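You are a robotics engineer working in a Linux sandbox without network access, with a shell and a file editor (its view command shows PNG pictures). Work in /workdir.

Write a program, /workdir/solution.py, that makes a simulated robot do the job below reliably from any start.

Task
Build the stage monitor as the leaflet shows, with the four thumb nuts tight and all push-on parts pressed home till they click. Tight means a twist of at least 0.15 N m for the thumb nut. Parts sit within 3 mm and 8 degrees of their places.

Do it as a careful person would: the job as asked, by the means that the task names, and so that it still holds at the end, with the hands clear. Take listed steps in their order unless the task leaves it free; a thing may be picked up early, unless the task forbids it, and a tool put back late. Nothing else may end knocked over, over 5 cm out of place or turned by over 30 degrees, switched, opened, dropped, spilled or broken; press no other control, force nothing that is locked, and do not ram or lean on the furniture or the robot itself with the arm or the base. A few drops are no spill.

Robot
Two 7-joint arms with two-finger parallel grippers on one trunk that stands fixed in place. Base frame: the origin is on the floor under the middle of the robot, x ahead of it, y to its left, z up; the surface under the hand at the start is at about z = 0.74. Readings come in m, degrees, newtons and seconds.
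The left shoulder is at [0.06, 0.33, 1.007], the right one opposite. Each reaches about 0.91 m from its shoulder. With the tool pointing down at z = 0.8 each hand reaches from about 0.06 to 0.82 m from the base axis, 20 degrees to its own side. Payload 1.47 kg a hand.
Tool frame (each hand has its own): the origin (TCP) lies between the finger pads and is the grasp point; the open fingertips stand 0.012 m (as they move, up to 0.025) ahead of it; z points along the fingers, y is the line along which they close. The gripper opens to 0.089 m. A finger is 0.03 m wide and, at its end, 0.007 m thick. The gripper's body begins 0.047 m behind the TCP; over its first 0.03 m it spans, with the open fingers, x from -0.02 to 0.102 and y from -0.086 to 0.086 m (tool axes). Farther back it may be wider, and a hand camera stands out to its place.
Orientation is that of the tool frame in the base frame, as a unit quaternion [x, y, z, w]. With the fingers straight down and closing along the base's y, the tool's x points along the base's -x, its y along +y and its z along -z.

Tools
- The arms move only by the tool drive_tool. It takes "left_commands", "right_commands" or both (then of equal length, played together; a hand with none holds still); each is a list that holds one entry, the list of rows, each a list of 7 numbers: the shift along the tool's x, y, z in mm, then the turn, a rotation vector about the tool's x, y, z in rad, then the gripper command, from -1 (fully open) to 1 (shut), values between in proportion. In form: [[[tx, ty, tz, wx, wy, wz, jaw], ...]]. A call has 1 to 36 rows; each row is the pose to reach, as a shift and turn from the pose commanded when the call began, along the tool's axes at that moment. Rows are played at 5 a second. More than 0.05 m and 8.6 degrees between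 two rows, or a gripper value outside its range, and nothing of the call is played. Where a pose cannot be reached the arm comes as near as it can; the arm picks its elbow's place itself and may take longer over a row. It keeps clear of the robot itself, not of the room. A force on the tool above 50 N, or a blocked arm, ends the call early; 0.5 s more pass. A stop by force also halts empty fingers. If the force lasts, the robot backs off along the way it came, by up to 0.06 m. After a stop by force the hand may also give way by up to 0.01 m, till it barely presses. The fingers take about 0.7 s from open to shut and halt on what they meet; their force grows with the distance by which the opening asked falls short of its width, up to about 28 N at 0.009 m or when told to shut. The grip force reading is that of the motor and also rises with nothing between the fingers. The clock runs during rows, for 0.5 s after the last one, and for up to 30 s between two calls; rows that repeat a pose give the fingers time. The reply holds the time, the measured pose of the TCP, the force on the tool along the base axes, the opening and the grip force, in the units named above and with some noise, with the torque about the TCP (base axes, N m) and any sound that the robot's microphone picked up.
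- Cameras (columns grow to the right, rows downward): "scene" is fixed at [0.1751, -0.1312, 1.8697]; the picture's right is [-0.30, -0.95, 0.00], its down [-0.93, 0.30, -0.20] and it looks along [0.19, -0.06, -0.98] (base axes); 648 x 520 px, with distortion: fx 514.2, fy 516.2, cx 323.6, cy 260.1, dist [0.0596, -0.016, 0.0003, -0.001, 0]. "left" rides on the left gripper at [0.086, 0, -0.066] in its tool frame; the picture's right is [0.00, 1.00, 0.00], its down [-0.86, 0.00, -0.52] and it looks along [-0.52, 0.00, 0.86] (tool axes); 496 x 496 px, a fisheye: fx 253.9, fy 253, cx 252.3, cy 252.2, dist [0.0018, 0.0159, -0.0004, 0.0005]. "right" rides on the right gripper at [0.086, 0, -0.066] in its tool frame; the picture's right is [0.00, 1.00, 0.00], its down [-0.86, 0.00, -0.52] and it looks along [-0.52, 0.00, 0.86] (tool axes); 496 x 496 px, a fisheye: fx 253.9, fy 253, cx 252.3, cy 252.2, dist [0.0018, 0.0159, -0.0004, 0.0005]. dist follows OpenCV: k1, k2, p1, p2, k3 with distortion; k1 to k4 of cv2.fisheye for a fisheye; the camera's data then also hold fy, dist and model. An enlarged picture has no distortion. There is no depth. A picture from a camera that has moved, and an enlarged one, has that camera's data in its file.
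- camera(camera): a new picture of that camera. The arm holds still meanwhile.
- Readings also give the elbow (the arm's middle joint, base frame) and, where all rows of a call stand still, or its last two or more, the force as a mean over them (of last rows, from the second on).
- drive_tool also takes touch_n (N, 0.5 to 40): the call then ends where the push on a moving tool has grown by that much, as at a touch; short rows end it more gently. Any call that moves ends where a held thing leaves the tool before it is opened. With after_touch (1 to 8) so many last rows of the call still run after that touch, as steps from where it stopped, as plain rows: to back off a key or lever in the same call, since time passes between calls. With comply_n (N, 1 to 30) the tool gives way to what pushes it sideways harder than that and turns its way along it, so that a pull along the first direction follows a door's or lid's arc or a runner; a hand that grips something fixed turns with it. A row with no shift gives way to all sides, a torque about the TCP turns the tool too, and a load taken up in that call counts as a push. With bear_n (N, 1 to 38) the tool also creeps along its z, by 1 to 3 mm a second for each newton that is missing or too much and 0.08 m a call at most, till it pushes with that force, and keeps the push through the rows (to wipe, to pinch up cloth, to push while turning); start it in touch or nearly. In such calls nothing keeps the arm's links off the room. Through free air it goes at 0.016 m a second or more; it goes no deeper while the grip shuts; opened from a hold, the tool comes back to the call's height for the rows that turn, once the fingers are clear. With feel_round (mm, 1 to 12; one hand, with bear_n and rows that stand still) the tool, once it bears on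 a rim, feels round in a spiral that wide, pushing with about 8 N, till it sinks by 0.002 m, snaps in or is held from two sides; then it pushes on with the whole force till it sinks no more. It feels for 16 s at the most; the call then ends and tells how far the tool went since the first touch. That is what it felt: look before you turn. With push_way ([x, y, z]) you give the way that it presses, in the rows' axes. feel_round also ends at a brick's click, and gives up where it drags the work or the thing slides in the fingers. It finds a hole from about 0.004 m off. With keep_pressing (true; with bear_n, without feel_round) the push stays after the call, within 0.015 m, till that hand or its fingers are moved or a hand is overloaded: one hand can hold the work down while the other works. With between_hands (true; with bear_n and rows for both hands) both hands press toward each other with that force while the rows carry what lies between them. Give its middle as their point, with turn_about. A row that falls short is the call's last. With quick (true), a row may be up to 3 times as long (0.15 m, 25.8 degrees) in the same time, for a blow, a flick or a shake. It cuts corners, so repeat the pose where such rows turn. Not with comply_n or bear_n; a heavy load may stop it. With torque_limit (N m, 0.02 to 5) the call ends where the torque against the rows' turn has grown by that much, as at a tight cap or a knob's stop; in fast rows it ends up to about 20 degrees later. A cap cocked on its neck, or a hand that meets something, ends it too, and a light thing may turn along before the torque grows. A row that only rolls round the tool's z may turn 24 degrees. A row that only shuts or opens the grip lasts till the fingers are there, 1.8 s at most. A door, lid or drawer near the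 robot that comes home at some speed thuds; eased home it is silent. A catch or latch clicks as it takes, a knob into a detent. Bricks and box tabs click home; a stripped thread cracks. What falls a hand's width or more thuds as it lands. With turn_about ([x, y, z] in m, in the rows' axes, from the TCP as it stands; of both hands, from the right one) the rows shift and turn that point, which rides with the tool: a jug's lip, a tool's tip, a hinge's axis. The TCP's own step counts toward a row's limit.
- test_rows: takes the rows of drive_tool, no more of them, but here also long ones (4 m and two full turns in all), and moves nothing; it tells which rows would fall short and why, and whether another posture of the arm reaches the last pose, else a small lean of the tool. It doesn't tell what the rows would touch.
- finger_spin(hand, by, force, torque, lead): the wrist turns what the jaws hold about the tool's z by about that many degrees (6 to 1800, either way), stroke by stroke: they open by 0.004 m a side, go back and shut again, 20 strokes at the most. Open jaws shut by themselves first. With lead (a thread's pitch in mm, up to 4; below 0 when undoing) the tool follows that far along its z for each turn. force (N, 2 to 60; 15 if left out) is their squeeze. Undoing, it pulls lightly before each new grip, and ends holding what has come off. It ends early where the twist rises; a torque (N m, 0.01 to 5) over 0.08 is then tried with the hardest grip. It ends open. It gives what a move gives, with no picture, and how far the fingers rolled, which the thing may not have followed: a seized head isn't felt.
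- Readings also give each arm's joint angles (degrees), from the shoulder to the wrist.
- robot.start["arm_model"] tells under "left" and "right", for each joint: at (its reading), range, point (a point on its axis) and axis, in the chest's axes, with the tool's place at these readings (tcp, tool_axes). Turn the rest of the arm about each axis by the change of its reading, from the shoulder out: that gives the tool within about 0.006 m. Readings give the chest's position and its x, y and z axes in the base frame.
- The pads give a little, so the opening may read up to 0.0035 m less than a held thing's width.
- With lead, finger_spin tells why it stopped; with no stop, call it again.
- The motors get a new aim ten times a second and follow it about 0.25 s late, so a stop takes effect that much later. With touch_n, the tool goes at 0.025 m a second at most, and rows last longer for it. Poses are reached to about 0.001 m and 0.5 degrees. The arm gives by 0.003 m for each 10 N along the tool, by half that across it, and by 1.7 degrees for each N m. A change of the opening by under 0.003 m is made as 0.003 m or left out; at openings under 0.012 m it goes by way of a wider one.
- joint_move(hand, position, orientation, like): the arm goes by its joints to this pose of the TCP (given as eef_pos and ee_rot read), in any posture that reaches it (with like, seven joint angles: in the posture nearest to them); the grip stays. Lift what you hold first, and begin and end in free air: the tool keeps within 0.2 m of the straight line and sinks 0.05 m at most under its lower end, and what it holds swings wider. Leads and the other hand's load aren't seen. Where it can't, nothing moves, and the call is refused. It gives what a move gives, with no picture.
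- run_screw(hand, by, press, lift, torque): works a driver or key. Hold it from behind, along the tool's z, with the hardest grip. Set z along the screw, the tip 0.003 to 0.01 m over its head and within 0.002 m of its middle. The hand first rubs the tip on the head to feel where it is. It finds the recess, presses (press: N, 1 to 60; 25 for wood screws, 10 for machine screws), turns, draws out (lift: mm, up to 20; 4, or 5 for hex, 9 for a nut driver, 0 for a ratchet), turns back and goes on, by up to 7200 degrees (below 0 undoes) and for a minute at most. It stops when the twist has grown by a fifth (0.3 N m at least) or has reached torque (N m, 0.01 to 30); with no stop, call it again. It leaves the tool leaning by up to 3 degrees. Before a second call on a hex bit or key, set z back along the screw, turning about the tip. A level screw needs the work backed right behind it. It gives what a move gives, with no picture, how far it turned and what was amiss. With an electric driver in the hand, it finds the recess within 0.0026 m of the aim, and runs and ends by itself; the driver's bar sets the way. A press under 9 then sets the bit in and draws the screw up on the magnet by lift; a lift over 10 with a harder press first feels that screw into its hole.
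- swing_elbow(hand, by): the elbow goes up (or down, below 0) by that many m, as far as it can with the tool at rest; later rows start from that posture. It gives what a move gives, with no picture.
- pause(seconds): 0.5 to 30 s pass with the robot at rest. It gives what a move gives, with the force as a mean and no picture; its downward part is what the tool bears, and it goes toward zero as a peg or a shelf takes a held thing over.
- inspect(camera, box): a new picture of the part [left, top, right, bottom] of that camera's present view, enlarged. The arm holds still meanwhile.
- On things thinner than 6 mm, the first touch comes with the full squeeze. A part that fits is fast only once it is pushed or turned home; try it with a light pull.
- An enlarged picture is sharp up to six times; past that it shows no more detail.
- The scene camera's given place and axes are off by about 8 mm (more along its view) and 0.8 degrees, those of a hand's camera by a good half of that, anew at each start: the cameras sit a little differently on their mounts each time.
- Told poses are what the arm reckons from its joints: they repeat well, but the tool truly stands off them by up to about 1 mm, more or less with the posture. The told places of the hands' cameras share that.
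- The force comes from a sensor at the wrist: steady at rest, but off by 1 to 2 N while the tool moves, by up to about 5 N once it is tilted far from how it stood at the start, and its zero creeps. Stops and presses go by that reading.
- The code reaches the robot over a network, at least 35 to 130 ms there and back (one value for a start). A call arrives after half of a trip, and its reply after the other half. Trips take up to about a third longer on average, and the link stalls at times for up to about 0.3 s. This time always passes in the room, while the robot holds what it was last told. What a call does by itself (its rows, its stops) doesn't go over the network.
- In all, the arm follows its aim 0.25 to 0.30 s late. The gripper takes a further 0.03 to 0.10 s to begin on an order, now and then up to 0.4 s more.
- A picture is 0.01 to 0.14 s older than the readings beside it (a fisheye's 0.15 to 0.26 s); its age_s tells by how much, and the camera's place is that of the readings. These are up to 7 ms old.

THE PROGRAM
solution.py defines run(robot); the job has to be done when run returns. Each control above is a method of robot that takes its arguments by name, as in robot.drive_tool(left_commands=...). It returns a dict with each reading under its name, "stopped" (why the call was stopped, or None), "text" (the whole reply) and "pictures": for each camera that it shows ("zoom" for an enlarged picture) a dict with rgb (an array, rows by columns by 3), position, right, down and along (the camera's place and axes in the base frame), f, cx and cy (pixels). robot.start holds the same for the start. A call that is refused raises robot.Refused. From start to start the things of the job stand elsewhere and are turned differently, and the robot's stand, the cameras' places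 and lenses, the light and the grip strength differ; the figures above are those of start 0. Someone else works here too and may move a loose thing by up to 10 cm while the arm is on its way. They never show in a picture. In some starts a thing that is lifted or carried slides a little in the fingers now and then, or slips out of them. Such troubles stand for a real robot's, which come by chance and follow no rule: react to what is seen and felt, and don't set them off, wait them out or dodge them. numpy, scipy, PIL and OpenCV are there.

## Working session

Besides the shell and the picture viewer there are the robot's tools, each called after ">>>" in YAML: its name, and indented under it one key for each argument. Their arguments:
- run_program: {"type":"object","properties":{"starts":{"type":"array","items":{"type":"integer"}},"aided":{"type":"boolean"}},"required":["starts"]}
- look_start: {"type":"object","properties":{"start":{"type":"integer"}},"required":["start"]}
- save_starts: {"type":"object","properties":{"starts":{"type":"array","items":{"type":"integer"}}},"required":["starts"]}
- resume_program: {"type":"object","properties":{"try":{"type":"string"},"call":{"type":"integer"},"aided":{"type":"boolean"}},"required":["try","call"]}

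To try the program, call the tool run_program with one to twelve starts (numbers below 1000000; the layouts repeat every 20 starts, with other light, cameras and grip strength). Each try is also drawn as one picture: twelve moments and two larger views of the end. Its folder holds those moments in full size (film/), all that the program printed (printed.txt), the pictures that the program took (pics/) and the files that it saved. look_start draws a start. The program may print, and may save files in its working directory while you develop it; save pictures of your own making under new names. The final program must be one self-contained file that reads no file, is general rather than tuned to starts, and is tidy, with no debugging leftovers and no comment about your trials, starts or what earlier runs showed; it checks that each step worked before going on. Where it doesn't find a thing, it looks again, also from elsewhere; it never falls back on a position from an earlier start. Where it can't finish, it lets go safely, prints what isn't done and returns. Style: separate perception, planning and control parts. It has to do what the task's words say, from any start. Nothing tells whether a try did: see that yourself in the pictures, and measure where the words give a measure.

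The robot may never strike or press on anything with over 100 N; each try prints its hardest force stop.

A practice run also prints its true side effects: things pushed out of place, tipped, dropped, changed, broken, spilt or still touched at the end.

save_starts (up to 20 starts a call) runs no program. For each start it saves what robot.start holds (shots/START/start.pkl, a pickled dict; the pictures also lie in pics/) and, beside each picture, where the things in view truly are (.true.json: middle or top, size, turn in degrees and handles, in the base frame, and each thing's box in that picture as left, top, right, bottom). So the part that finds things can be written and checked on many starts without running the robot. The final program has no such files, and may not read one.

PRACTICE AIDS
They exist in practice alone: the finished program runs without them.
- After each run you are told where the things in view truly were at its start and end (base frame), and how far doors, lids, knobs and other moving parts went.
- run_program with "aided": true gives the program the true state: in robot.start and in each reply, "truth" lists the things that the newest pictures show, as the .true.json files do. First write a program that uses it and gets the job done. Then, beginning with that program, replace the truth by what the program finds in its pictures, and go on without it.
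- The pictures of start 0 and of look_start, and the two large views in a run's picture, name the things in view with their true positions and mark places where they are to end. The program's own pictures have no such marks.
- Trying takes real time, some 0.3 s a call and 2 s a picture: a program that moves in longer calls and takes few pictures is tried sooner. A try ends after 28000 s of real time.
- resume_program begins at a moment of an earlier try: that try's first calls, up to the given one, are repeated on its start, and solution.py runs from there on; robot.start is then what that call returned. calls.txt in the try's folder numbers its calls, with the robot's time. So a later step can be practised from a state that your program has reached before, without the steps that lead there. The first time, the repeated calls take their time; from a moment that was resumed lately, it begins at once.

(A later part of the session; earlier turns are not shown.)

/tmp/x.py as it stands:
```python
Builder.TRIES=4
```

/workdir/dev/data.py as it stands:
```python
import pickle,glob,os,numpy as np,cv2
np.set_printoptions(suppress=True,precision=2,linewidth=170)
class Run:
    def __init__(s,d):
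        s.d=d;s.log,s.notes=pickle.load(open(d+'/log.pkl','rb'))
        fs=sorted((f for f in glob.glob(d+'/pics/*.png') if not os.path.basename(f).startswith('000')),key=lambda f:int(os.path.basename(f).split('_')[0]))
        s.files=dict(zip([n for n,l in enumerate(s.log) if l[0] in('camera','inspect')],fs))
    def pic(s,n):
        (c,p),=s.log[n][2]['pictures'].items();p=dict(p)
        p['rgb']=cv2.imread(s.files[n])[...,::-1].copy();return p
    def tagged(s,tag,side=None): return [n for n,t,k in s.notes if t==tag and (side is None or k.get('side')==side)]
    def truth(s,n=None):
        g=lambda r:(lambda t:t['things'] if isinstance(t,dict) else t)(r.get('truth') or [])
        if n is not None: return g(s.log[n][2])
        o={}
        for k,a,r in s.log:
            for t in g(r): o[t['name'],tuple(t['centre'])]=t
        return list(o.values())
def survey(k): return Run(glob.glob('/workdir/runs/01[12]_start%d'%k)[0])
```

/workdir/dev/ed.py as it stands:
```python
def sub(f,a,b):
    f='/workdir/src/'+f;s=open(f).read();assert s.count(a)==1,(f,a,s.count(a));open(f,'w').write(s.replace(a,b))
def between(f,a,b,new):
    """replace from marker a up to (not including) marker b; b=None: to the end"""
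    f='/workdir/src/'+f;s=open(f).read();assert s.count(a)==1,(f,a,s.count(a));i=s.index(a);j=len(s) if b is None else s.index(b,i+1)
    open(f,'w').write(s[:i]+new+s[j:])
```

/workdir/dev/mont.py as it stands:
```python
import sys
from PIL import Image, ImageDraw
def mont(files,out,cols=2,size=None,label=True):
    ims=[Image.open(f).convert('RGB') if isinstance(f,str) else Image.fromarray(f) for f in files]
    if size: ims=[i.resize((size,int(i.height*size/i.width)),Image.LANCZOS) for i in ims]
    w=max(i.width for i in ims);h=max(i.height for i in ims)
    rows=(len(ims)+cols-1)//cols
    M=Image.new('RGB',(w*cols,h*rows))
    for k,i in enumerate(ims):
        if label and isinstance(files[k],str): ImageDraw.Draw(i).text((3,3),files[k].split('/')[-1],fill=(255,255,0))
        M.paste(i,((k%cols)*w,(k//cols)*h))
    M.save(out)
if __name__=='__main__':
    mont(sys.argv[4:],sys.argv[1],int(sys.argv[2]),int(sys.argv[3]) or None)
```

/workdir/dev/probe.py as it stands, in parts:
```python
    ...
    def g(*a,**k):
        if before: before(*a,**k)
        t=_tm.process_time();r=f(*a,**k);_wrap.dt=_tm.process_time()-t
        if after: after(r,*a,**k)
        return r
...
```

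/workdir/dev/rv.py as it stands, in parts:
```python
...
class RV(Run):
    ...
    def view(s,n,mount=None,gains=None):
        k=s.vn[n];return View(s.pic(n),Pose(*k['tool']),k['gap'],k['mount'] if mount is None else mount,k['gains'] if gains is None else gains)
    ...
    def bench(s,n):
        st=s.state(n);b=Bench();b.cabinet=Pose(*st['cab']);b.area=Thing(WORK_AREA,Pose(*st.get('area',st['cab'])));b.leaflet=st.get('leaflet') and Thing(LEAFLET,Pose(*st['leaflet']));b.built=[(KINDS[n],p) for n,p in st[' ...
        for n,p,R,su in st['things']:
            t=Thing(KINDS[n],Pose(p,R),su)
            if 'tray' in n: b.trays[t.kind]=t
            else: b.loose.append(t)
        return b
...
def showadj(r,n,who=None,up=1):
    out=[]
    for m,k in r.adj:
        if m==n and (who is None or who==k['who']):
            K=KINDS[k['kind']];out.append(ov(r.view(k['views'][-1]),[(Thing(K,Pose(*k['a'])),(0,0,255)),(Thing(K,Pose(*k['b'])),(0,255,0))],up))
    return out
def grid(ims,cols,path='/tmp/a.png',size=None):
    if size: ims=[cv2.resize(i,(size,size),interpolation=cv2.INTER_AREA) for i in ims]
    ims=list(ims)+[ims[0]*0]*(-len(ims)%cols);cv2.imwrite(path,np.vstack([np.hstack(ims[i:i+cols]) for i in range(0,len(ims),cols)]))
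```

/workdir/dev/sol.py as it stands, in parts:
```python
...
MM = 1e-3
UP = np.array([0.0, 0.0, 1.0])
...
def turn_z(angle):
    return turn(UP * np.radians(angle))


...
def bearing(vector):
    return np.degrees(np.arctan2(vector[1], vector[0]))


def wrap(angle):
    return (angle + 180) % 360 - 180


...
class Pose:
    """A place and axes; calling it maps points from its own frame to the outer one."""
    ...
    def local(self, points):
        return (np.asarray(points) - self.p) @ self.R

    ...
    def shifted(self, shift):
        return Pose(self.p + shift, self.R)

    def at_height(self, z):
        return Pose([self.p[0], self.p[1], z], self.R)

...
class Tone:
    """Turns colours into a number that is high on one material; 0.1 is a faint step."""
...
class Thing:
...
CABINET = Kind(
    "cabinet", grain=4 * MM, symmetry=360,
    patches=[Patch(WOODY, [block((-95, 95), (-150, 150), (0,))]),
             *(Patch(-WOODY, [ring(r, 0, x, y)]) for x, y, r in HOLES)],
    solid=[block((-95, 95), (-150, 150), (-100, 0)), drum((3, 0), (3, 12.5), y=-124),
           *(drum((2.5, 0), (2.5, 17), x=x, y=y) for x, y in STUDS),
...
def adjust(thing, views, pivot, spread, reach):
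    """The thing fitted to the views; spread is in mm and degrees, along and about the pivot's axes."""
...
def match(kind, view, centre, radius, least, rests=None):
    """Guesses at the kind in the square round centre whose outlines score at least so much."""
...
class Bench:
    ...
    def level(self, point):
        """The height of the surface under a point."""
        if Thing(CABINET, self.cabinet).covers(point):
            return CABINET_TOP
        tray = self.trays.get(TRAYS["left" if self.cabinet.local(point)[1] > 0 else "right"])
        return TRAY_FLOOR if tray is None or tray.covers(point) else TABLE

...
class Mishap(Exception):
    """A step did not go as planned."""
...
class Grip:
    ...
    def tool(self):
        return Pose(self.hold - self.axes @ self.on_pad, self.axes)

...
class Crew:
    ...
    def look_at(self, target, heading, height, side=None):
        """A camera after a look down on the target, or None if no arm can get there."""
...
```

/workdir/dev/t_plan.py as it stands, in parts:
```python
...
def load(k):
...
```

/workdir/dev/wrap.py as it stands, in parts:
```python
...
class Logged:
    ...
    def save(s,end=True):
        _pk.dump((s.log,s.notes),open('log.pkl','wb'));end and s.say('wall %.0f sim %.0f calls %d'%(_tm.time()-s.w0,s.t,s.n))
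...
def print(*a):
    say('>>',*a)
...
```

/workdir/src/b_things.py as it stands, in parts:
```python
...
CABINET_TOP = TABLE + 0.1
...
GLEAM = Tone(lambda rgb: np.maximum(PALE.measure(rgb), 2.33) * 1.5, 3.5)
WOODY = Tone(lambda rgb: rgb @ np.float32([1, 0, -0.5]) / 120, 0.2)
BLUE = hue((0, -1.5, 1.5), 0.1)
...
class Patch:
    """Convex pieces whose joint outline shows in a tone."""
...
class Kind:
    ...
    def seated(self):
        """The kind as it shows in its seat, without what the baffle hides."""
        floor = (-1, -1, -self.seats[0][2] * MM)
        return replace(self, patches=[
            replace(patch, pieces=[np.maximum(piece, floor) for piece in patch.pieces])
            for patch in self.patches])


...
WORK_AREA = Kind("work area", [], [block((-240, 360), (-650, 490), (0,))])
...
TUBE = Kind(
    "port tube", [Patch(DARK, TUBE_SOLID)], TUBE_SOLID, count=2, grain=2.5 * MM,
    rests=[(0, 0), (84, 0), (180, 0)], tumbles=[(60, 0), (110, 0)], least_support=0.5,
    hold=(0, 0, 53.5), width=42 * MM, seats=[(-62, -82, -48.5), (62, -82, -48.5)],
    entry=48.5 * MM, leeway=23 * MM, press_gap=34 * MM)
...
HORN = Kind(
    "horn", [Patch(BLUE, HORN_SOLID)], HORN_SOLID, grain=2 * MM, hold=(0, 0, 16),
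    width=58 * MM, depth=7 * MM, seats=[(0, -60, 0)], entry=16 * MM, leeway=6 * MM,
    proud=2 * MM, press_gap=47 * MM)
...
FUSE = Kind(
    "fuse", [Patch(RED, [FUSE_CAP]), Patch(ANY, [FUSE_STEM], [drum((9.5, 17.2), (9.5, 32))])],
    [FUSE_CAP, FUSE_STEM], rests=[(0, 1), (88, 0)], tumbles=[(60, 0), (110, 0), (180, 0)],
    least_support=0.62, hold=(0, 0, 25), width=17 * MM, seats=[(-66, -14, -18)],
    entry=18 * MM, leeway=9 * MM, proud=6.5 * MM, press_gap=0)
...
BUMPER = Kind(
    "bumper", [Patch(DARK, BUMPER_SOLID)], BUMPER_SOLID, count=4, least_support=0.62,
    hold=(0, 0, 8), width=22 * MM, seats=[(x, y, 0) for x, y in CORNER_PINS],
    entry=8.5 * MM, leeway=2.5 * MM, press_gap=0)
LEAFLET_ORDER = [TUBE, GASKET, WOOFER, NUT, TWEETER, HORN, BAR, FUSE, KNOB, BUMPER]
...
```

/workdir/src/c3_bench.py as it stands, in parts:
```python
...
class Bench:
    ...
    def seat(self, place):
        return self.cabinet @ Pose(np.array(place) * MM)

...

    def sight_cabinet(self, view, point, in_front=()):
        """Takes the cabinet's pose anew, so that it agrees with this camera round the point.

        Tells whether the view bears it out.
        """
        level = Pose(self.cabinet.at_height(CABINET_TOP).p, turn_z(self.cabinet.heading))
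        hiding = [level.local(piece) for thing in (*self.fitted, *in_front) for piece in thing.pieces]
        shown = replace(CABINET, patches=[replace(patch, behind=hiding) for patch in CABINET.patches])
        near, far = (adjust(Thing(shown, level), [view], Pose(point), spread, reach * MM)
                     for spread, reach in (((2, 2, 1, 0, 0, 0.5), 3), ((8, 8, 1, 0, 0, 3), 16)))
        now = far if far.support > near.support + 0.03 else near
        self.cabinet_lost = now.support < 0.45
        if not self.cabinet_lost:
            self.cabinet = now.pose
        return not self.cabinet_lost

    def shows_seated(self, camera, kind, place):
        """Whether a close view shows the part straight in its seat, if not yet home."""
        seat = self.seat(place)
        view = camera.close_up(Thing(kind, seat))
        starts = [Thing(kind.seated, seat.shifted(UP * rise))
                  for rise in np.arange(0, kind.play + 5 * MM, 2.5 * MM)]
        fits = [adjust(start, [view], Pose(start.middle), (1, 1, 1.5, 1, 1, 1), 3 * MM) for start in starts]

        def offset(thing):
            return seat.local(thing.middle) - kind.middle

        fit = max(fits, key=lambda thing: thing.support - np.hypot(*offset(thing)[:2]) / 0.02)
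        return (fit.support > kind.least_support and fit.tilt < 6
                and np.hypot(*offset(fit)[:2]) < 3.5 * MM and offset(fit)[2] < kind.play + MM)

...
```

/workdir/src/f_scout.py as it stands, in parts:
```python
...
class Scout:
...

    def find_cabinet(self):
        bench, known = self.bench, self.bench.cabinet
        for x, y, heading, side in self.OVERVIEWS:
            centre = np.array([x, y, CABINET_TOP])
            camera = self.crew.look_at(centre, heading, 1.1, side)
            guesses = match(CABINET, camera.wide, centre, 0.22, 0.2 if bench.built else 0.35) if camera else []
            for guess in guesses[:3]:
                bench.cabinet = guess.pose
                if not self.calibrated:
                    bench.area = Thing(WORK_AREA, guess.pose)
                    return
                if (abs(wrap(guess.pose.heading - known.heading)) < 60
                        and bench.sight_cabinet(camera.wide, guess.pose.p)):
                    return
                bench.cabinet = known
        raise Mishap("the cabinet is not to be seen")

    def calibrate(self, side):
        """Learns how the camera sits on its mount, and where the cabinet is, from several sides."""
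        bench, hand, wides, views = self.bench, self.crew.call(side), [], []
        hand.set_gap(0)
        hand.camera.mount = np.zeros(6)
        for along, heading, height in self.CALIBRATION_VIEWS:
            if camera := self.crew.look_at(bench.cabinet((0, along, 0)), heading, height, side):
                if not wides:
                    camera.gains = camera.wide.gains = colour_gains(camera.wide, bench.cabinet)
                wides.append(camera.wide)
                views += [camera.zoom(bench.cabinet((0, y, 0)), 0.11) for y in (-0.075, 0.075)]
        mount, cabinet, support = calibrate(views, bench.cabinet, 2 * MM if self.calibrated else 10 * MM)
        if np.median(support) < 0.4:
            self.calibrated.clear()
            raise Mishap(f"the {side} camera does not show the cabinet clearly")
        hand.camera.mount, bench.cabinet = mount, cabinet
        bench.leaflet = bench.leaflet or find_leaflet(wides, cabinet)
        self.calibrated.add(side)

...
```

```bash
cd /workdir/dev; cat rv.py; grep -a "sight_cabinet" ../runs/019_start68/log.txt | tail -42 | cut -c1-130
```

```text
from data import *
from sol import *
import sol
from mont import mont
KINDS={k.name:k for k in [*LEAFLET_ORDER,*TRAYS.values(),CABINET]}
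class RV(Run):
    def __init__(s,d):
        super().__init__(d if '/' in d else '/workdir/runs/'+d);s.vn={n:k for n,t,k in s.notes if t=='view'};s.adj=[(n,k) for n,t,k in s.notes if t=='adjust']
    def view(s,n,mount=None,gains=None):
        k=s.vn[n];return View(s.pic(n),Pose(*k['tool']),k['gap'],k['mount'] if mount is None else mount,k['gains'] if gains is None else gains)
    def state(s,n):
        st=[k for m,t,k in s.notes if t=='state' and m<=n][-1];return st
    def bench(s,n):
        st=s.state(n);b=Bench();b.cabinet=Pose(*st['cab']);b.area=Thing(WORK_AREA,Pose(*st.get('area',st['cab'])));b.leaflet=st.get('leaflet') and Thing(LEAFLET,Pose(*st['leaflet']));b.built=[(KINDS[n],p) for n,p in st['built']]
        for n,p,R,su in st['things']:
            t=Thing(KINDS[n],Pose(p,R),su)
            if 'tray' in n: b.trays[t.kind]=t
            else: b.loose.append(t)
        return b
    def planner(s,b): return Planner({h:Arm(s.log[0][2],h) for h in('left','right')},b)
def ov(v,things,up=1):
    im=np.uint8(np.clip(v.rgb*v.gains,0,255))[...,::-1];im=cv2.resize(im,None,fx=up,fy=up)
    for t,c in things:
        for p in t.kind.looks(t.pose):
            P,_=outline(p.pieces,t.pose.local(v.camera.p),1.2e-3,p.behind)
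            for u in (v.project(t.pose(P))+.5)*up-.5: cv2.circle(im,tuple(np.int32(np.clip(u,-9e3,9e3)*8)),6,c,-1,shift=3)
    return im
def showadj(r,n,who=None,up=1):
    out=[]
    for m,k in r.adj:
        if m==n and (who is None or who==k['who']):
            K=KINDS[k['kind']];out.append(ov(r.view(k['views'][-1]),[(Thing(K,Pose(*k['a'])),(0,0,255)),(Thing(K,Pose(*k['b'])),(0,255,0))],up))
    return out
def grid(ims,cols,path='/tmp/a.png',size=None):
    if size: ims=[cv2.resize(i,(size,size),interpolation=cv2.INTER_AREA) for i in ims]
    ims=list(ims)+[ims[0]*0]*(-len(ims)%cols);cv2.imwrite(path,np.vstack([np.hstack(ims[i:i+cols]) for i in range(0,len(ims),cols)]))
# sight_cabinet cabinet [622] s1.00 [-1.0 0.3 -0.2] [0.0 0.0 -0.0] at [437.0 -157.1 798.3] t0
# sight_cabinet cabinet [622] s1.00 [-1.1 0.3 -0.2] [0.0 0.0 -0.0] at [437.0 -157.1 798.3] t0
# sight_cabinet cabinet [631] s0.81 [0.7 0.6 -0.0] [0.0 0.0 0.0] at [437.7 -156.5 798.5] t0
# sight_cabinet cabinet [631] s0.81 [0.7 0.6 -0.1] [0.0 0.0 0.0] at [437.7 -156.5 798.4] t0
# sight_cabinet cabinet [642] s0.80 [0.1 -0.2 -0.1] [0.0 0.0 0.0] at [437.7 -156.7 798.4] t0
# sight_cabinet cabinet [642] s0.81 [0.1 -0.2 -0.1] [0.0 0.0 0.0] at [437.7 -156.7 798.4] t0
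# sight_cabinet cabinet [659] s0.92 [-1.0 -0.4 0.1] [0.0 0.0 0.0] at [436.6 -157.0 798.6] t0
# sight_cabinet cabinet [659] s0.94 [-1.2 -0.3 0.0] [0.0 0.0 -0.1] at [436.6 -157.1 798.5] t0
# sight_cabinet cabinet [668] s0.97 [0.2 -0.2 0.3] [0.0 0.0 0.0] at [436.8 -157.2 798.8] t0
# sight_cabinet cabinet [668] s0.97 [0.2 -0.2 0.3] [0.0 0.0 0.0] at [436.8 -157.2 798.8] t0
# sight_cabinet cabinet [679] s0.97 [0.1 0.1 0.3] [0.0 0.0 0.0] at [436.9 -157.1 798.8] t0
# sight_cabinet cabinet [679] s0.97 [0.1 0.1 0.3] [0.0 0.0 0.0] at [436.8 -157.1 798.8] t0
# sight_cabinet cabinet [696] s0.90 [0.0 -0.8 0.1] [0.0 0.0 0.0] at [436.9 -157.9 798.6] t0
# sight_cabinet cabinet [696] s0.90 [0.0 -0.9 0.0] [0.0 0.0 -0.0] at [436.9 -157.9 798.5] t0
# sight_cabinet cabinet [706] s0.83 [1.0 0.6 -0.2] [0.0 0.0 -0.1] at [438.1 -157.2 798.3] t0
# sight_cabinet cabinet [706] s0.81 [1.1 0.9 -0.1] [0.0 0.0 -0.1] at [438.2 -156.9 798.4] t0
# sight_cabinet cabinet [716] s0.82 [-0.1 0.3 0.1] [0.0 0.0 -0.0] at [438.1 -156.8 798.6] t0
# sight_cabinet cabinet [716] s0.82 [-0.1 0.3 0.0] [0.0 0.0 -0.0] at [438.1 -156.8 798.5] t0
# sight_cabinet cabinet [733] s0.84 [0.1 0.3 -0.0] [0.0 0.0 0.1] at [438.3 -156.7 798.5] t0
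# sight_cabinet cabinet [733] s0.87 [0.1 3.1 -0.0] [0.0 0.0 0.1] at [438.4 -153.8 798.5] t0
# sight_cabinet cabinet [743] s0.94 [0.6 -0.1 0.1] [0.0 0.0 0.0] at [438.9 -156.8 798.6] t0
# sight_cabinet cabinet [743] s0.94 [0.6 -0.2 0.1] [0.0 0.0 -0.0] at [438.9 -156.8 798.6] t0
# sight_cabinet cabinet [753] s0.92 [-0.0 0.0 0.2] [0.0 0.0 0.0] at [438.9 -156.8 798.7] t0
# sight_cabinet cabinet [753] s0.92 [-0.0 0.0 0.2] [0.0 0.0 0.0] at [438.9 -156.8 798.7] t0
# sight_cabinet cabinet [770] s0.38 [-0.3 0.2 0.1] [0.0 0.0 -0.0] at [438.5 -156.7 798.6] t0
# sight_cabinet cabinet [770] s0.40 [-0.1 0.5 0.0] [0.0 0.0 -0.2] at [438.4 -156.6 798.5] t0
# sight_cabinet cabinet [779] s0.11 [0.1 -0.0 -0.0] [0.0 0.0 0.0] at [440.1 -166.0 798.5] t0
# sight_cabinet cabinet [779] s0.49 [-2.9 0.2 -0.2] [0.0 0.0 2.3] at [437.1 -165.8 798.3] t0
# sight_cabinet cabinet [816] s0.02 [-0.0 0.0 0.0] [0.0 0.0 0.0] at [437.1 -165.8 798.5] t0
# sight_cabinet cabinet [816] s0.23 [1.7 -0.0 -0.0] [0.0 0.0 -0.2] at [438.5 -166.0 798.5] t0
# sight_cabinet cabinet [825] s0.10 [-0.1 -0.0 -0.0] [0.0 0.0 0.0] at [439.9 -166.0 798.5] t0
# sight_cabinet cabinet [825] s0.67 [-2.7 -5.3 -0.2] [0.0 0.0 2.3] at [437.3 -171.3 798.3] t0
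# sight_cabinet cabinet [862] s0.68 [0.8 -0.0 0.1] [0.0 0.0 -0.1] at [437.9 -171.5 798.6] t0
# sight_cabinet cabinet [862] s0.68 [1.0 0.0 0.0] [0.0 0.0 -0.1] at [437.9 -171.5 798.5] t0
# sight_cabinet cabinet [872] s0.29 [-0.1 -0.0 0.0] [0.0 0.0 0.1] at [437.9 -171.4 798.5] t0
# sight_cabinet cabinet [872] s0.43 [-1.6 -0.8 -0.0] [0.0 0.0 0.6] at [437.7 -171.5 798.5] t0
# sight_cabinet cabinet [876] s0.28 [-0.8 0.0 -0.1] [0.0 0.0 -0.1] at [436.8 -171.6 798.4] t0
# sight_cabinet cabinet [876] s0.47 [-3.7 0.0 -0.1] [0.0 0.0 0.6] at [435.6 -170.6 798.4] t0
# sight_cabinet cabinet [880] s0.51 [0.6 0.0 -0.2] [0.0 0.0 -0.0] at [436.1 -170.6 798.3] t0
# sight_cabinet cabinet [880] s0.52 [0.8 0.0 -0.3] [0.0 0.0 -0.1] at [436.2 -170.7 798.2] t0
# sight_cabinet cabinet [884] s0.41 [0.8 -0.0 -0.1] [0.0 0.0 0.0] at [437.0 -170.6 798.4] t0
# sight_cabinet cabinet [884] s0.40 [0.9 -0.0 -0.0] [0.0 0.0 0.0] at [437.0 -170.6 798.5] t0
```

```bash
cd /workdir/dev; cat > /tmp/v.py <<'EOF'
from rv import *
r=RV('019_start68')
ims=[showadj(r,n,'sight_cabinet')[-1] for n in (733,770,779,862)]
grid(ims,2)
EOF
PYTHONPATH=. python3 /tmp/v.py
```

```text
Traceback (most recent call last):
  File "/tmp/v.py", line 1, in <module>
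    from rv import *
  File "/workdir/dev/rv.py", line 1, in <module>
    from data import *
  File "/workdir/dev/data.py", line 1, in <module>
    import pickle,glob,os,numpy as np,cv2
ModuleNotFoundError: No module named 'cv2'
```

View /tmp/a.png

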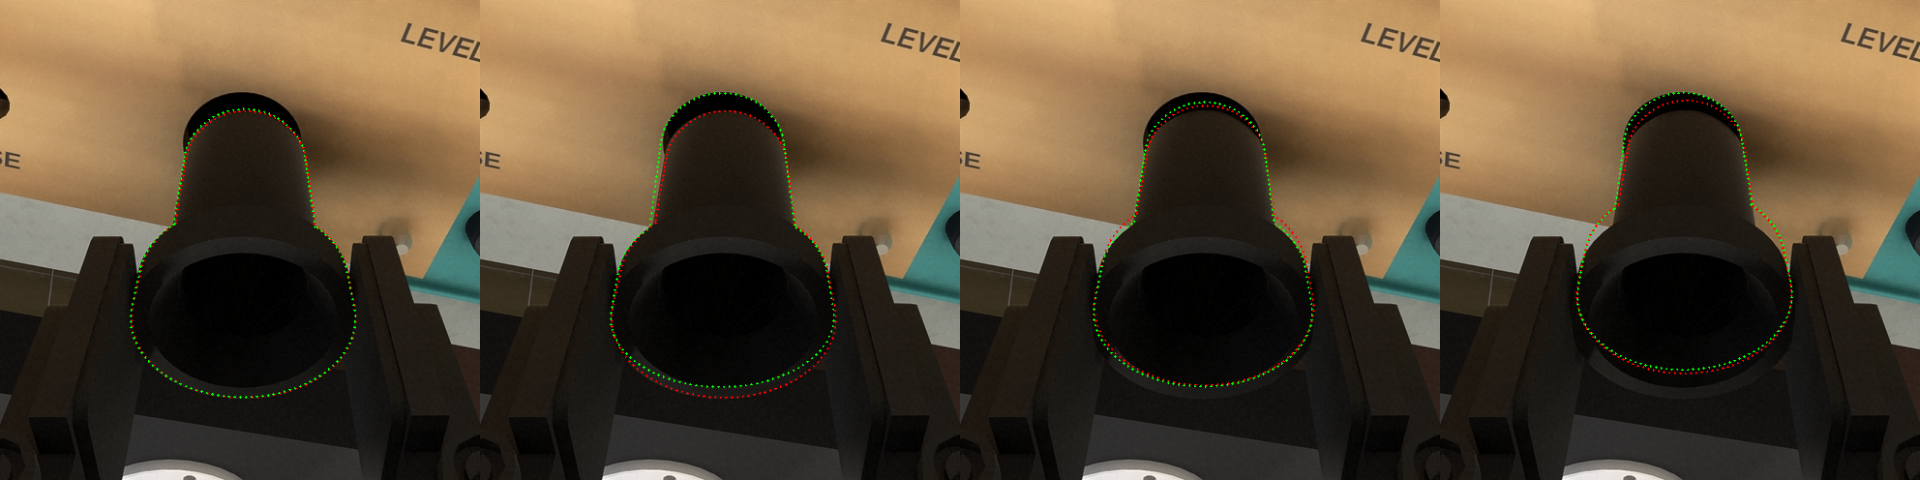

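```bash
cd /workdir/dev; cat > py <<'EOF'
#!/bin/bash
cd /workdir/dev; PYTHONPATH=/workdir/dev:$PYTHONPATH exec python3 "$@"
EOF
chmod +x py; ./py /tmp/v.py
```

```text
(no output)
```

View /tmp/a.png

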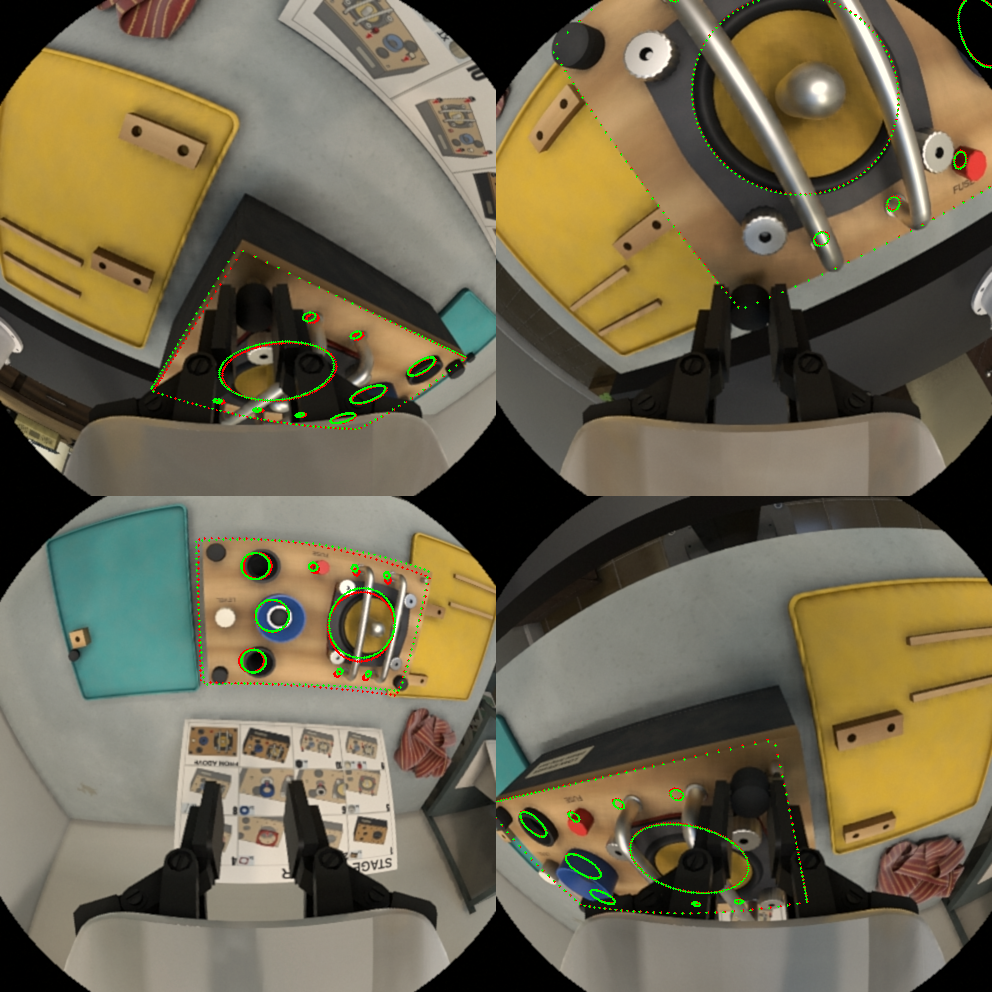

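```bash
cd /workdir/dev; cat data.py; cat > /tmp/v.py <<'EOF'
from rv import *
r=RV('019_start68')
v=r.view(770)
for name,(x,y) in dict(wood=(150,170),wood2=(320,230),wood3=(440,90),yellow=(100,230),yellow2=(140,310),rack=(80,130),table=(60,80),table2=(430,230)).items(): print(name,(v.rgb[y-2:y+3,x-2:x+3]*v.gains).mean((0,1)).round())
v=r.view(733)
for name,(x,y) in dict(wood=(320,300),shadow=(245,268),shadow2=(225,300),side=(300,250),yellow=(100,200)).items(): print(name,(v.rgb[y-2:y+3,x-2:x+3]*v.gains).mean((0,1)).round())
print([ (t['name'],t.get('middle')) for t in r.truth(770)] if isinstance(r.truth(770),list) else r.truth(770))
EOF
./py /tmp/v.py 2>&1 | cut -c1-1500; grep -a -A12 "==== bumper" ../runs/019_start6[39]/log.txt | grep -a -o "gap 1[0-9].[0-9]\|gap 2[0-9].[0-9]" | tr '\n' ' '
```

```text
import pickle,glob,os,numpy as np,cv2
np.set_printoptions(suppress=True,precision=2,linewidth=170)
class Run:
    def __init__(s,d):
        s.d=d;s.log,s.notes=pickle.load(open(d+'/log.pkl','rb'))
        fs=sorted((f for f in glob.glob(d+'/pics/*.png') if not os.path.basename(f).startswith('000')),key=lambda f:int(os.path.basename(f).split('_')[0]))
        s.files=dict(zip([n for n,l in enumerate(s.log) if l[0] in('camera','inspect')],fs))
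    def pic(s,n):
        (c,p),=s.log[n][2]['pictures'].items();p=dict(p)
        p['rgb']=cv2.imread(s.files[n])[...,::-1].copy();return p
    def tagged(s,tag,side=None): return [n for n,t,k in s.notes if t==tag and (side is None or k.get('side')==side)]
    def truth(s,n=None):
        g=lambda r:(lambda t:t['things'] if isinstance(t,dict) else t)(r.get('truth') or [])
        if n is not None: return g(s.log[n][2])
        o={}
        for k,a,r in s.log:
            for t in g(r): o[t['name'],tuple(t['centre'])]=t
        return list(o.values())
def survey(k): return Run(glob.glob('/workdir/runs/01[12]_start%d'%k)[0])
wood [153. 116.  77.]
wood2 [148. 147. 143.]
wood3 [193. 153. 106.]
yellow [197. 159.  57.]
yellow2 [110.  84.  38.]
rack [194. 155.  61.]
table [192. 153.  57.]
table2 [146. 145. 136.]
wood [145. 113.  78.]
shadow [57. 44. 27.]
shadow2 [30. 26. 20.]
side [34. 32. 29.]
yellow [188. 151.  59.]
[('woofer gasket', None), ('yellow-cone woofer', None), ('dome tweeter', None), ('port tube', None), ('port tube', None), ('thumb nut', None), ('thumb nut', None), ('thumb nut', None), ('thumb nut', None), ('tweeter horn', None), ('guard bar', None), ('guard bar', None), ('rubber bumper', None), ('rubber bumper', None), ('rubber bumper', None), ('rubber bumper', None)]
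gap 18.3 gap 19.1 gap 18.7 gap 18.8 gap 19.6 gap 19.2 gap 18.4 
```

```bash
cd /workdir/dev; cat > t_cab.py <<'EOF'
from rv import *
import sys
def patched(measure):
    T=Tone(measure,0.2)
    return replace(CABINET,patches=[replace(CABINET.patches[0],tone=T),*(replace(p,tone=-T) for p in CABINET.patches[1:])])
W0=lambda rgb: rgb@np.float32([1,0,-.5])/120
W1=lambda rgb: W0(rgb)*np.clip((rgb[...,2]/(rgb[...,0]+1)-.33)/.13,0,1)
W2=lambda rgb: np.minimum(W0(rgb),rgb@np.float32([-.7,0,2.6])/120)
V={'old':patched(W0),'gate':patched(W1),'min':patched(W2)}
out=[]
for s in sys.argv[1:]:
    r=RV('019_start'+s);seen=set()
    for n,k in r.adj:
        if k['who']!='sight_cabinet' or n in seen: continue
        seen.add(n);b=r.bench(n);v=r.view(k['views'][-1]);level=Pose(*k['a']);piv=Pose(*k['pivot'])
        if len(b.built)<8: continue
        hiding=[level.local(p) for t in b.fitted for p in t.pieces]
        tr=r.truth(n) or []
        tubes=sorted([np.array(t['centre']) for t in tr if t['name']=='port tube'],key=lambda p:p[0]);g=[np.array(t['centre']) for t in tr if 'yellow-cone' in t['name']]
        row=[]
        for name,K in V.items():
            shown=replace(K,patches=[replace(p,behind=hiding) for p in K.patches])
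            for spread,reach in (((2,2,1,0,0,.5),3),((8,8,1,0,0,3),16)):
                t=adjust(Thing(shown,level),[v],piv,spread,reach*MM)
                row+=[t.support,*((t.pose(level.local(piv.p))-piv.p)[:2]*1e3)]
        out.append([int(s),n,*row])
np.save('/tmp/cab_%s.npy'%sys.argv[1],np.array(out))
EOF
(./py t_cab.py 60 62 63 64 68 69 & ./py t_cab.py 71 72 73 74 75 78; wait) 2>&1 | tail; cat > /tmp/v.py <<'EOF'
import numpy as np
np.set_printoptions(suppress=True,precision=2,linewidth=170)
a=np.vstack([np.load('/tmp/cab_60.npy'),np.load('/tmp/cab_71.npy')]);print(len(a))
for i,n in enumerate(('old','gate','min')):
    x=a[:,2+6*i:8+6*i];d=np.hypot(x[:,1]-x[:,4],x[:,2]-x[:,5])
    print(n,'support pct',np.percentile(np.maximum(x[:,0],x[:,3]),[0,1,3,10,50]),'near-far',np.percentile(d,[50,90,97,99,100]),'move',np.percentile(np.hypot(x[:,1],x[:,2]),[50,90,97]))
x=a[:,8:14];d=np.hypot(x[:,1]-x[:,4],x[:,2]-x[:,5])
print(a[(np.maximum(x[:,0],x[:,3])<.6)|(d>1.5)])
EOF
./py /tmp/v.py
```

```text
370
old support pct [0.21 0.35 0.44 0.52 0.8 ] near-far [0.05 1.04 2.84 4.32 7.05] move [0.4  1.01 1.27]
gate support pct [0.21 0.32 0.38 0.49 0.75] near-far [0.09 1.3  3.08 4.42 8.41] move [0.52 1.07 1.37]
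min support pct [0.21 0.4  0.54 0.63 0.84] near-far [0.05 0.85 2.67 4.04 8.27] move [0.41 1.01 1.36]
[[ 60.   456.     0.74 ...   0.68   0.2    0.41]
 [ 60.   482.     0.97 ...   0.84  -0.25   0.71]
 [ 60.   492.     0.96 ...   0.82  -0.06   0.11]
 ...
 [ 78.   782.     0.56 ...   0.91  -3.08  -0.51]
 [ 78.   905.     0.94 ...   0.94   0.44  -1.83]
 [ 78.   915.     0.94 ...   0.95  -0.23  -0.25]]
```

```bash
cd /workdir/dev; cat > /tmp/v.py <<'EOF'
from rv import *
a=np.vstack([np.load('/tmp/cab_60.npy'),np.load('/tmp/cab_71.npy')])
x=a[:,14:20];d=np.hypot(x[:,1]-x[:,4],x[:,2]-x[:,5])
sel=a[(np.maximum(x[:,0],x[:,3])<.56)|(d>2.5)]
for q in sel: print(q[:2].astype(int),q[14:20])
ims=[]
for s,n in [q[:2].astype(int) for q in sel if q[0]!=68][:12]:
    r=RV('019_start%d'%s);im=showadj(r,n,'sight_cabinet')[0];cv2.putText(im,'%d %d'%(s,n),(5,20),0,.7,(255,255,255),2);ims.append(im)
grid(ims,4)
EOF
./py /tmp/v.py
```

```text
[ 60 521] [ 0.35 -0.67  0.55  0.69 -0.7   3.58]
[ 60 567] [ 0.55 -0.96  0.5   0.55 -0.99  0.52]
[ 60 667] [ 0.55 -0.17  0.21  0.55 -0.18  0.36]
[ 60 694] [ 0.56 -1.03  0.11  0.93 -1.7  -2.31]
[ 60 770] [ 0.45 -0.67 -0.4   0.89 -3.24 -1.14]
[  62 1120] [ 0.47 -0.11 -0.04  0.87 -0.07 -3.25]
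[ 63 684] [ 0.39 -0.46 -0.18  0.87 -4.23  0.83]
[ 63 830] [ 0.26  0.   -0.46  0.89 -2.81 -3.42]
[ 64 508] [ 0.13 -0.13 -0.16  0.31 -3.95 -1.42]
[ 64 575] [ 0.23 -0.33  0.27  0.67 -3.13  1.03]
[ 64 612] [ 0.54  0.08 -0.13  0.53  0.07 -0.39]
[ 64 623] [ 0.53 -0.03 -0.07  0.54 -0.02 -0.19]
[ 64 763] [ 0.51 -0.74 -0.37  0.94 -3.18 -1.3 ]
[ 68 779] [ 0.06  0.01  0.11  0.38 -2.84  7.56]
[ 68 816] [ 0.02 -0.01  0.    0.21  1.73 -0.02]
[ 68 825] [ 0.09 -0.15 -0.08  0.37 -2.54  7.84]
[ 68 872] [ 0.29 -0.06 -0.04  0.41 -1.59 -0.82]
[ 68 876] [ 0.3  -0.53  0.01  0.55 -2.98  0.02]
[ 68 880] [0.47 0.56 0.01 0.48 0.82 0.02]
[ 68 884] [0.42 0.78 0.   0.39 0.87 0.  ]
[ 69 537] [0.53 0.26 0.48 0.53 0.26 0.49]
[ 72 734] [ 0.15 -0.52  0.15  0.7  -2.33  5.18]
[ 73 532] [0.54 0.54 0.24 0.53 0.57 0.24]
[ 73 586] [ 0.58  0.79 -0.78  0.59 -1.88 -0.89]
[ 74 845] [ 0.39  0.29 -0.02  0.88 -0.18 -2.86]
[ 75 669] [ 0.43 -0.6   0.11  0.47 -0.72  0.14]
[ 75 734] [ 0.31 -0.47 -0.49  0.79 -3.3  -0.99]
[ 78 550] [ 0.35 -0.68  0.8   0.87 -2.66  2.49]
[ 78 589] [ 0.54  0.01  0.16  0.54 -0.03  0.22]
[ 78 599] [0.51 0.12 0.05 0.51 0.12 0.1 ]
[ 78 679] [0.52 0.2  0.14 0.51 0.24 0.2 ]
```

View /tmp/a.png

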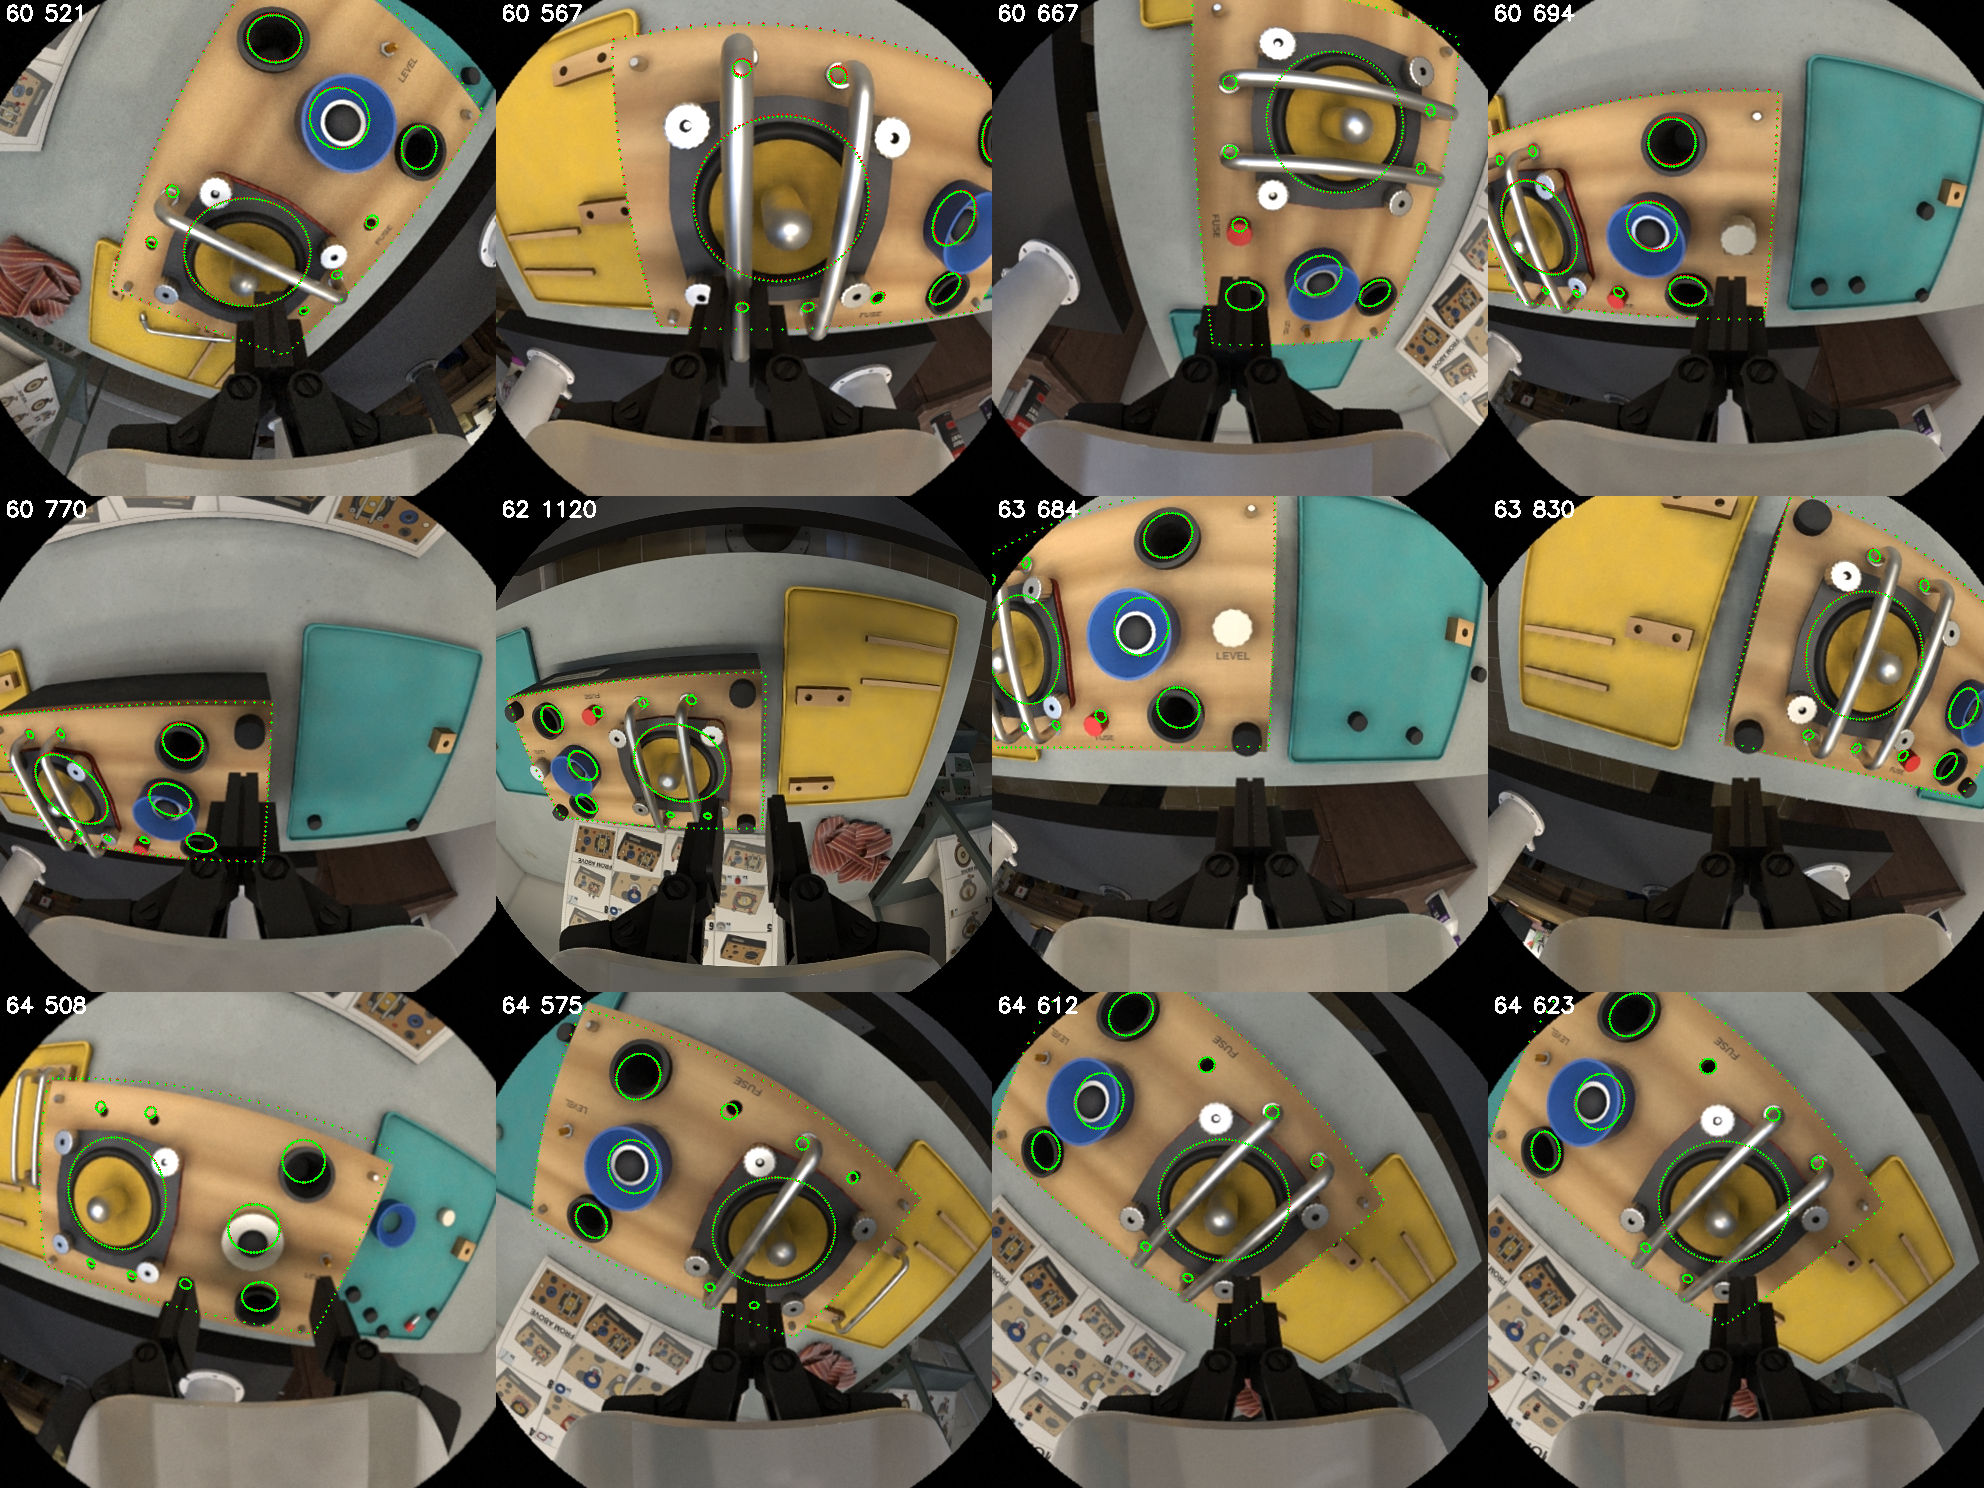

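```bash
cd /workdir/dev && cat > /tmp/e1.py <<'EOF'
from ed import *
sub('b_things.py','WOODY = Tone(lambda rgb: rgb @ np.float32([1, 0, -0.5]) / 120, 0.2)','WOODY = Tone(lambda rgb: (rgb @ np.float32([[1, -0.7], [0, 0], [-0.5, 2.6]])).min(-1) / 120, 0.2)')
between('c3_bench.py','    def sight_cabinet(','    def shows_seated(','''    def cabinet_as_built(self, in_front):
        """The cabinet's kind without what parts hide, and with the plainest of them as marks."""
        def local(thing, pieces):
            return [self.cabinet.local(thing.pose(piece)) for piece in pieces]

        fitted = self.fitted
        hiding = {thing: local(thing, thing.kind.solid) for thing in (*fitted, *in_front)}
        patches = [replace(patch, behind=sum(hiding.values(), [])) for patch in CABINET.patches]
        for thing in fitted[:-1]:
            if thing.kind in (TUBE, HORN, FUSE, BUMPER):
                mark = thing.kind.seated.patches[0]
                others = [pieces for other, pieces in hiding.items()
                          if np.linalg.norm((other.pose.p - thing.pose.p)[:2]) > MM]
                patches.append(Patch(mark.tone, local(thing, mark.pieces), sum(others, [])))
        return replace(CABINET, patches=patches)

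    def sight_cabinet(self, view, point, in_front=(), stray=0.05):
        """Takes the cabinet's pose anew, so that it agrees with this camera round the point.

        Tells whether the view bears it out. It is looked for up to stray from where it was.
        """
        kind = self.cabinet_as_built(in_front)
        was = Pose(self.cabinet.at_height(CABINET_TOP).p, turn_z(self.cabinet.heading))

        def fit(pose, shift, spin, reach):
            return adjust(Thing(kind, pose), [view], Pose(pose(was.local(point))),
                          (shift, shift, 1, 0, 0, spin), reach * MM)

        def better(now, start, margin):
            moved = fit(fit(start, 8, 3, 16).pose, 4, 2, 5)
            return moved if moved.support > now.support + margin else now

        now = better(fit(was, 2, 0.5, 3), was, 0.03)
        if now.support < 0.6:
            guesses = match(CABINET, view, was.p, stray, 0.1)
            for guess in [g for g in guesses if abs(wrap(g.pose.heading - was.heading)) < 45][:3]:
                now = better(now, guess.pose, 0.15)
        self.cabinet_lost = now.support < 0.45
        if not self.cabinet_lost:
            self.cabinet = now.pose
        return not self.cabinet_lost

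''')
between('f_scout.py','    def find_cabinet(self):','    def calibrate(','''    def find_cabinet(self):
        bench = self.bench
        for x, y, heading, side in self.OVERVIEWS:
            centre = np.array([x, y, CABINET_TOP])
            if not (camera := self.crew.look_at(centre, heading, 1.1, side)):
                continue
            if self.calibrated:
                if bench.sight_cabinet(camera.wide, bench.cabinet.p, stray=0.22):
                    return
            elif guesses := match(CABINET, camera.wide, centre, 0.22, 0.35):
                bench.cabinet, bench.area = guesses[0].pose, Thing(WORK_AREA, guesses[0].pose)
                return
        raise Mishap("the cabinet is not to be seen")

''')
EOF
./py /tmp/e1.py; ./build.sh dev/probe.py /tmp/x.py; cat > t_cab.py <<'EOF'
from rv import *
import sys,time
out=[]
STEPS=[(k,p) for k in LEAFLET_ORDER for p in k.seats]
sup=[]
_a=sol.adjust
def adj(*a):
    t=_a(*a);sup.append(t);return t
sol.adjust=adj
for s in sys.argv[1:]:
    r=RV('019_start'+s);seen={}
    for n,k in r.adj:
        if k['who']=='sight_cabinet': seen.setdefault(n,[]).append(k)
    for n,ks in seen.items():
        k=ks[0];b=r.bench(n);v=r.view(k['views'][-1]);level=Pose(*k['a']);piv=Pose(*k['pivot'])
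        if len(b.built)<5: continue
        tr=r.truth(n) or []
        tubes=sorted([np.array(t['centre']) for t in tr if t['name']=='port tube'],key=lambda p:p[0]);g=[np.array(t['centre']) for t in tr if 'yellow-cone' in t['name']]
        if len(tubes)<2 or not g: continue
        mid=(tubes[0]+tubes[1])/2;yaw=bearing(g[0]-mid)-90;true=Pose((0,0,0),turn_z(yaw));true.p=np.r_[(mid+g[0])[:2]/2-true((0,-.010,0))[:2],CABINET_TOP]
        old=Pose(*(ks[1] if ks[1]['support']>k['support']+.03 else k)['b']);olds=max(q['support'] for q in ks)
        b.cabinet=level;nxt=STEPS[len(b.built)];front=[]
        if v.gap>.005 and v.tool.p[2]<.915: front=[Thing(nxt[0],b.seat(nxt[1]).shifted(UP*(nxt[0].entry+.006)))]
        else: b.built.append(nxt)
        sup.clear();t0=time.process_time();ok=b.sight_cabinet(v,piv.p,front);dt=time.process_time()-t0
        ns=[t.support for t in sup if t.pose is b.cabinet] or [max(t.support for t in sup)]
        q=np.r_[np.array(nxt[1][:2])*MM,0]
        out.append([int(s),n,olds,*(old(q)-true(q))[:2]*1e3,ns[0],*(b.cabinet(q)-true(q))[:2]*1e3,dt,len(front)])
np.save('/tmp/cab_%s.npy'%sys.argv[1],np.array(out))
EOF
(./py t_cab.py 60 62 63 64 68 69 & ./py t_cab.py 71 72 73 74 75 78; wait) 2>&1 | tail; cat > /tmp/v.py <<'EOF'
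import numpy as np
np.set_printoptions(suppress=True,precision=2,linewidth=170,threshold=9999)
a=np.vstack([np.load('/tmp/cab_60.npy'),np.load('/tmp/cab_71.npy')]);print(len(a))
for i,n in enumerate(('old','new')):
    x=a[:,2+3*i:5+3*i];d=np.hypot(x[:,1],x[:,2])
    print(n,'support pct',np.percentile(x[:,0],[0,1,3,10,50]),'err',np.percentile(d,[50,90,97,99,100]),'held',np.percentile(d[a[:,9]>0],[50,90,97]))
print('time',np.percentile(a[:,8],[50,90,100]))
print(a[(x[:,0]<.55)|(d>2.5)])
EOF
./py /tmp/v.py
```

```text
Traceback (most recent call last):
  File "/workdir/dev/t_cab.py", line 22, in <module>
    b.cabinet=level;nxt=STEPS[len(b.built)];front=[]
                        ~~~~~^^^^^^^^^^^^^^
IndexError: list index out of rangeTraceback (most recent call last):
  File "/tmp/v.py", line 3, in <module>
    a=np.vstack([np.load('/tmp/cab_60.npy'),np.load('/tmp/cab_71.npy')]);print(len(a))
    return _nx.concatenate(arrs, 0, dtype=dtype, casting=casting)
           ~~~~~~~~~~~~~~~^^^^^^^^^^^^^^^^^^^^^^^^^^^^^^^^^^^^^^^
ValueError: all the input array dimensions except for the concatenation axis must match exactly, but along dimension 1, the array at index 0 has size 20 and the array at index 1 has size 10
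```

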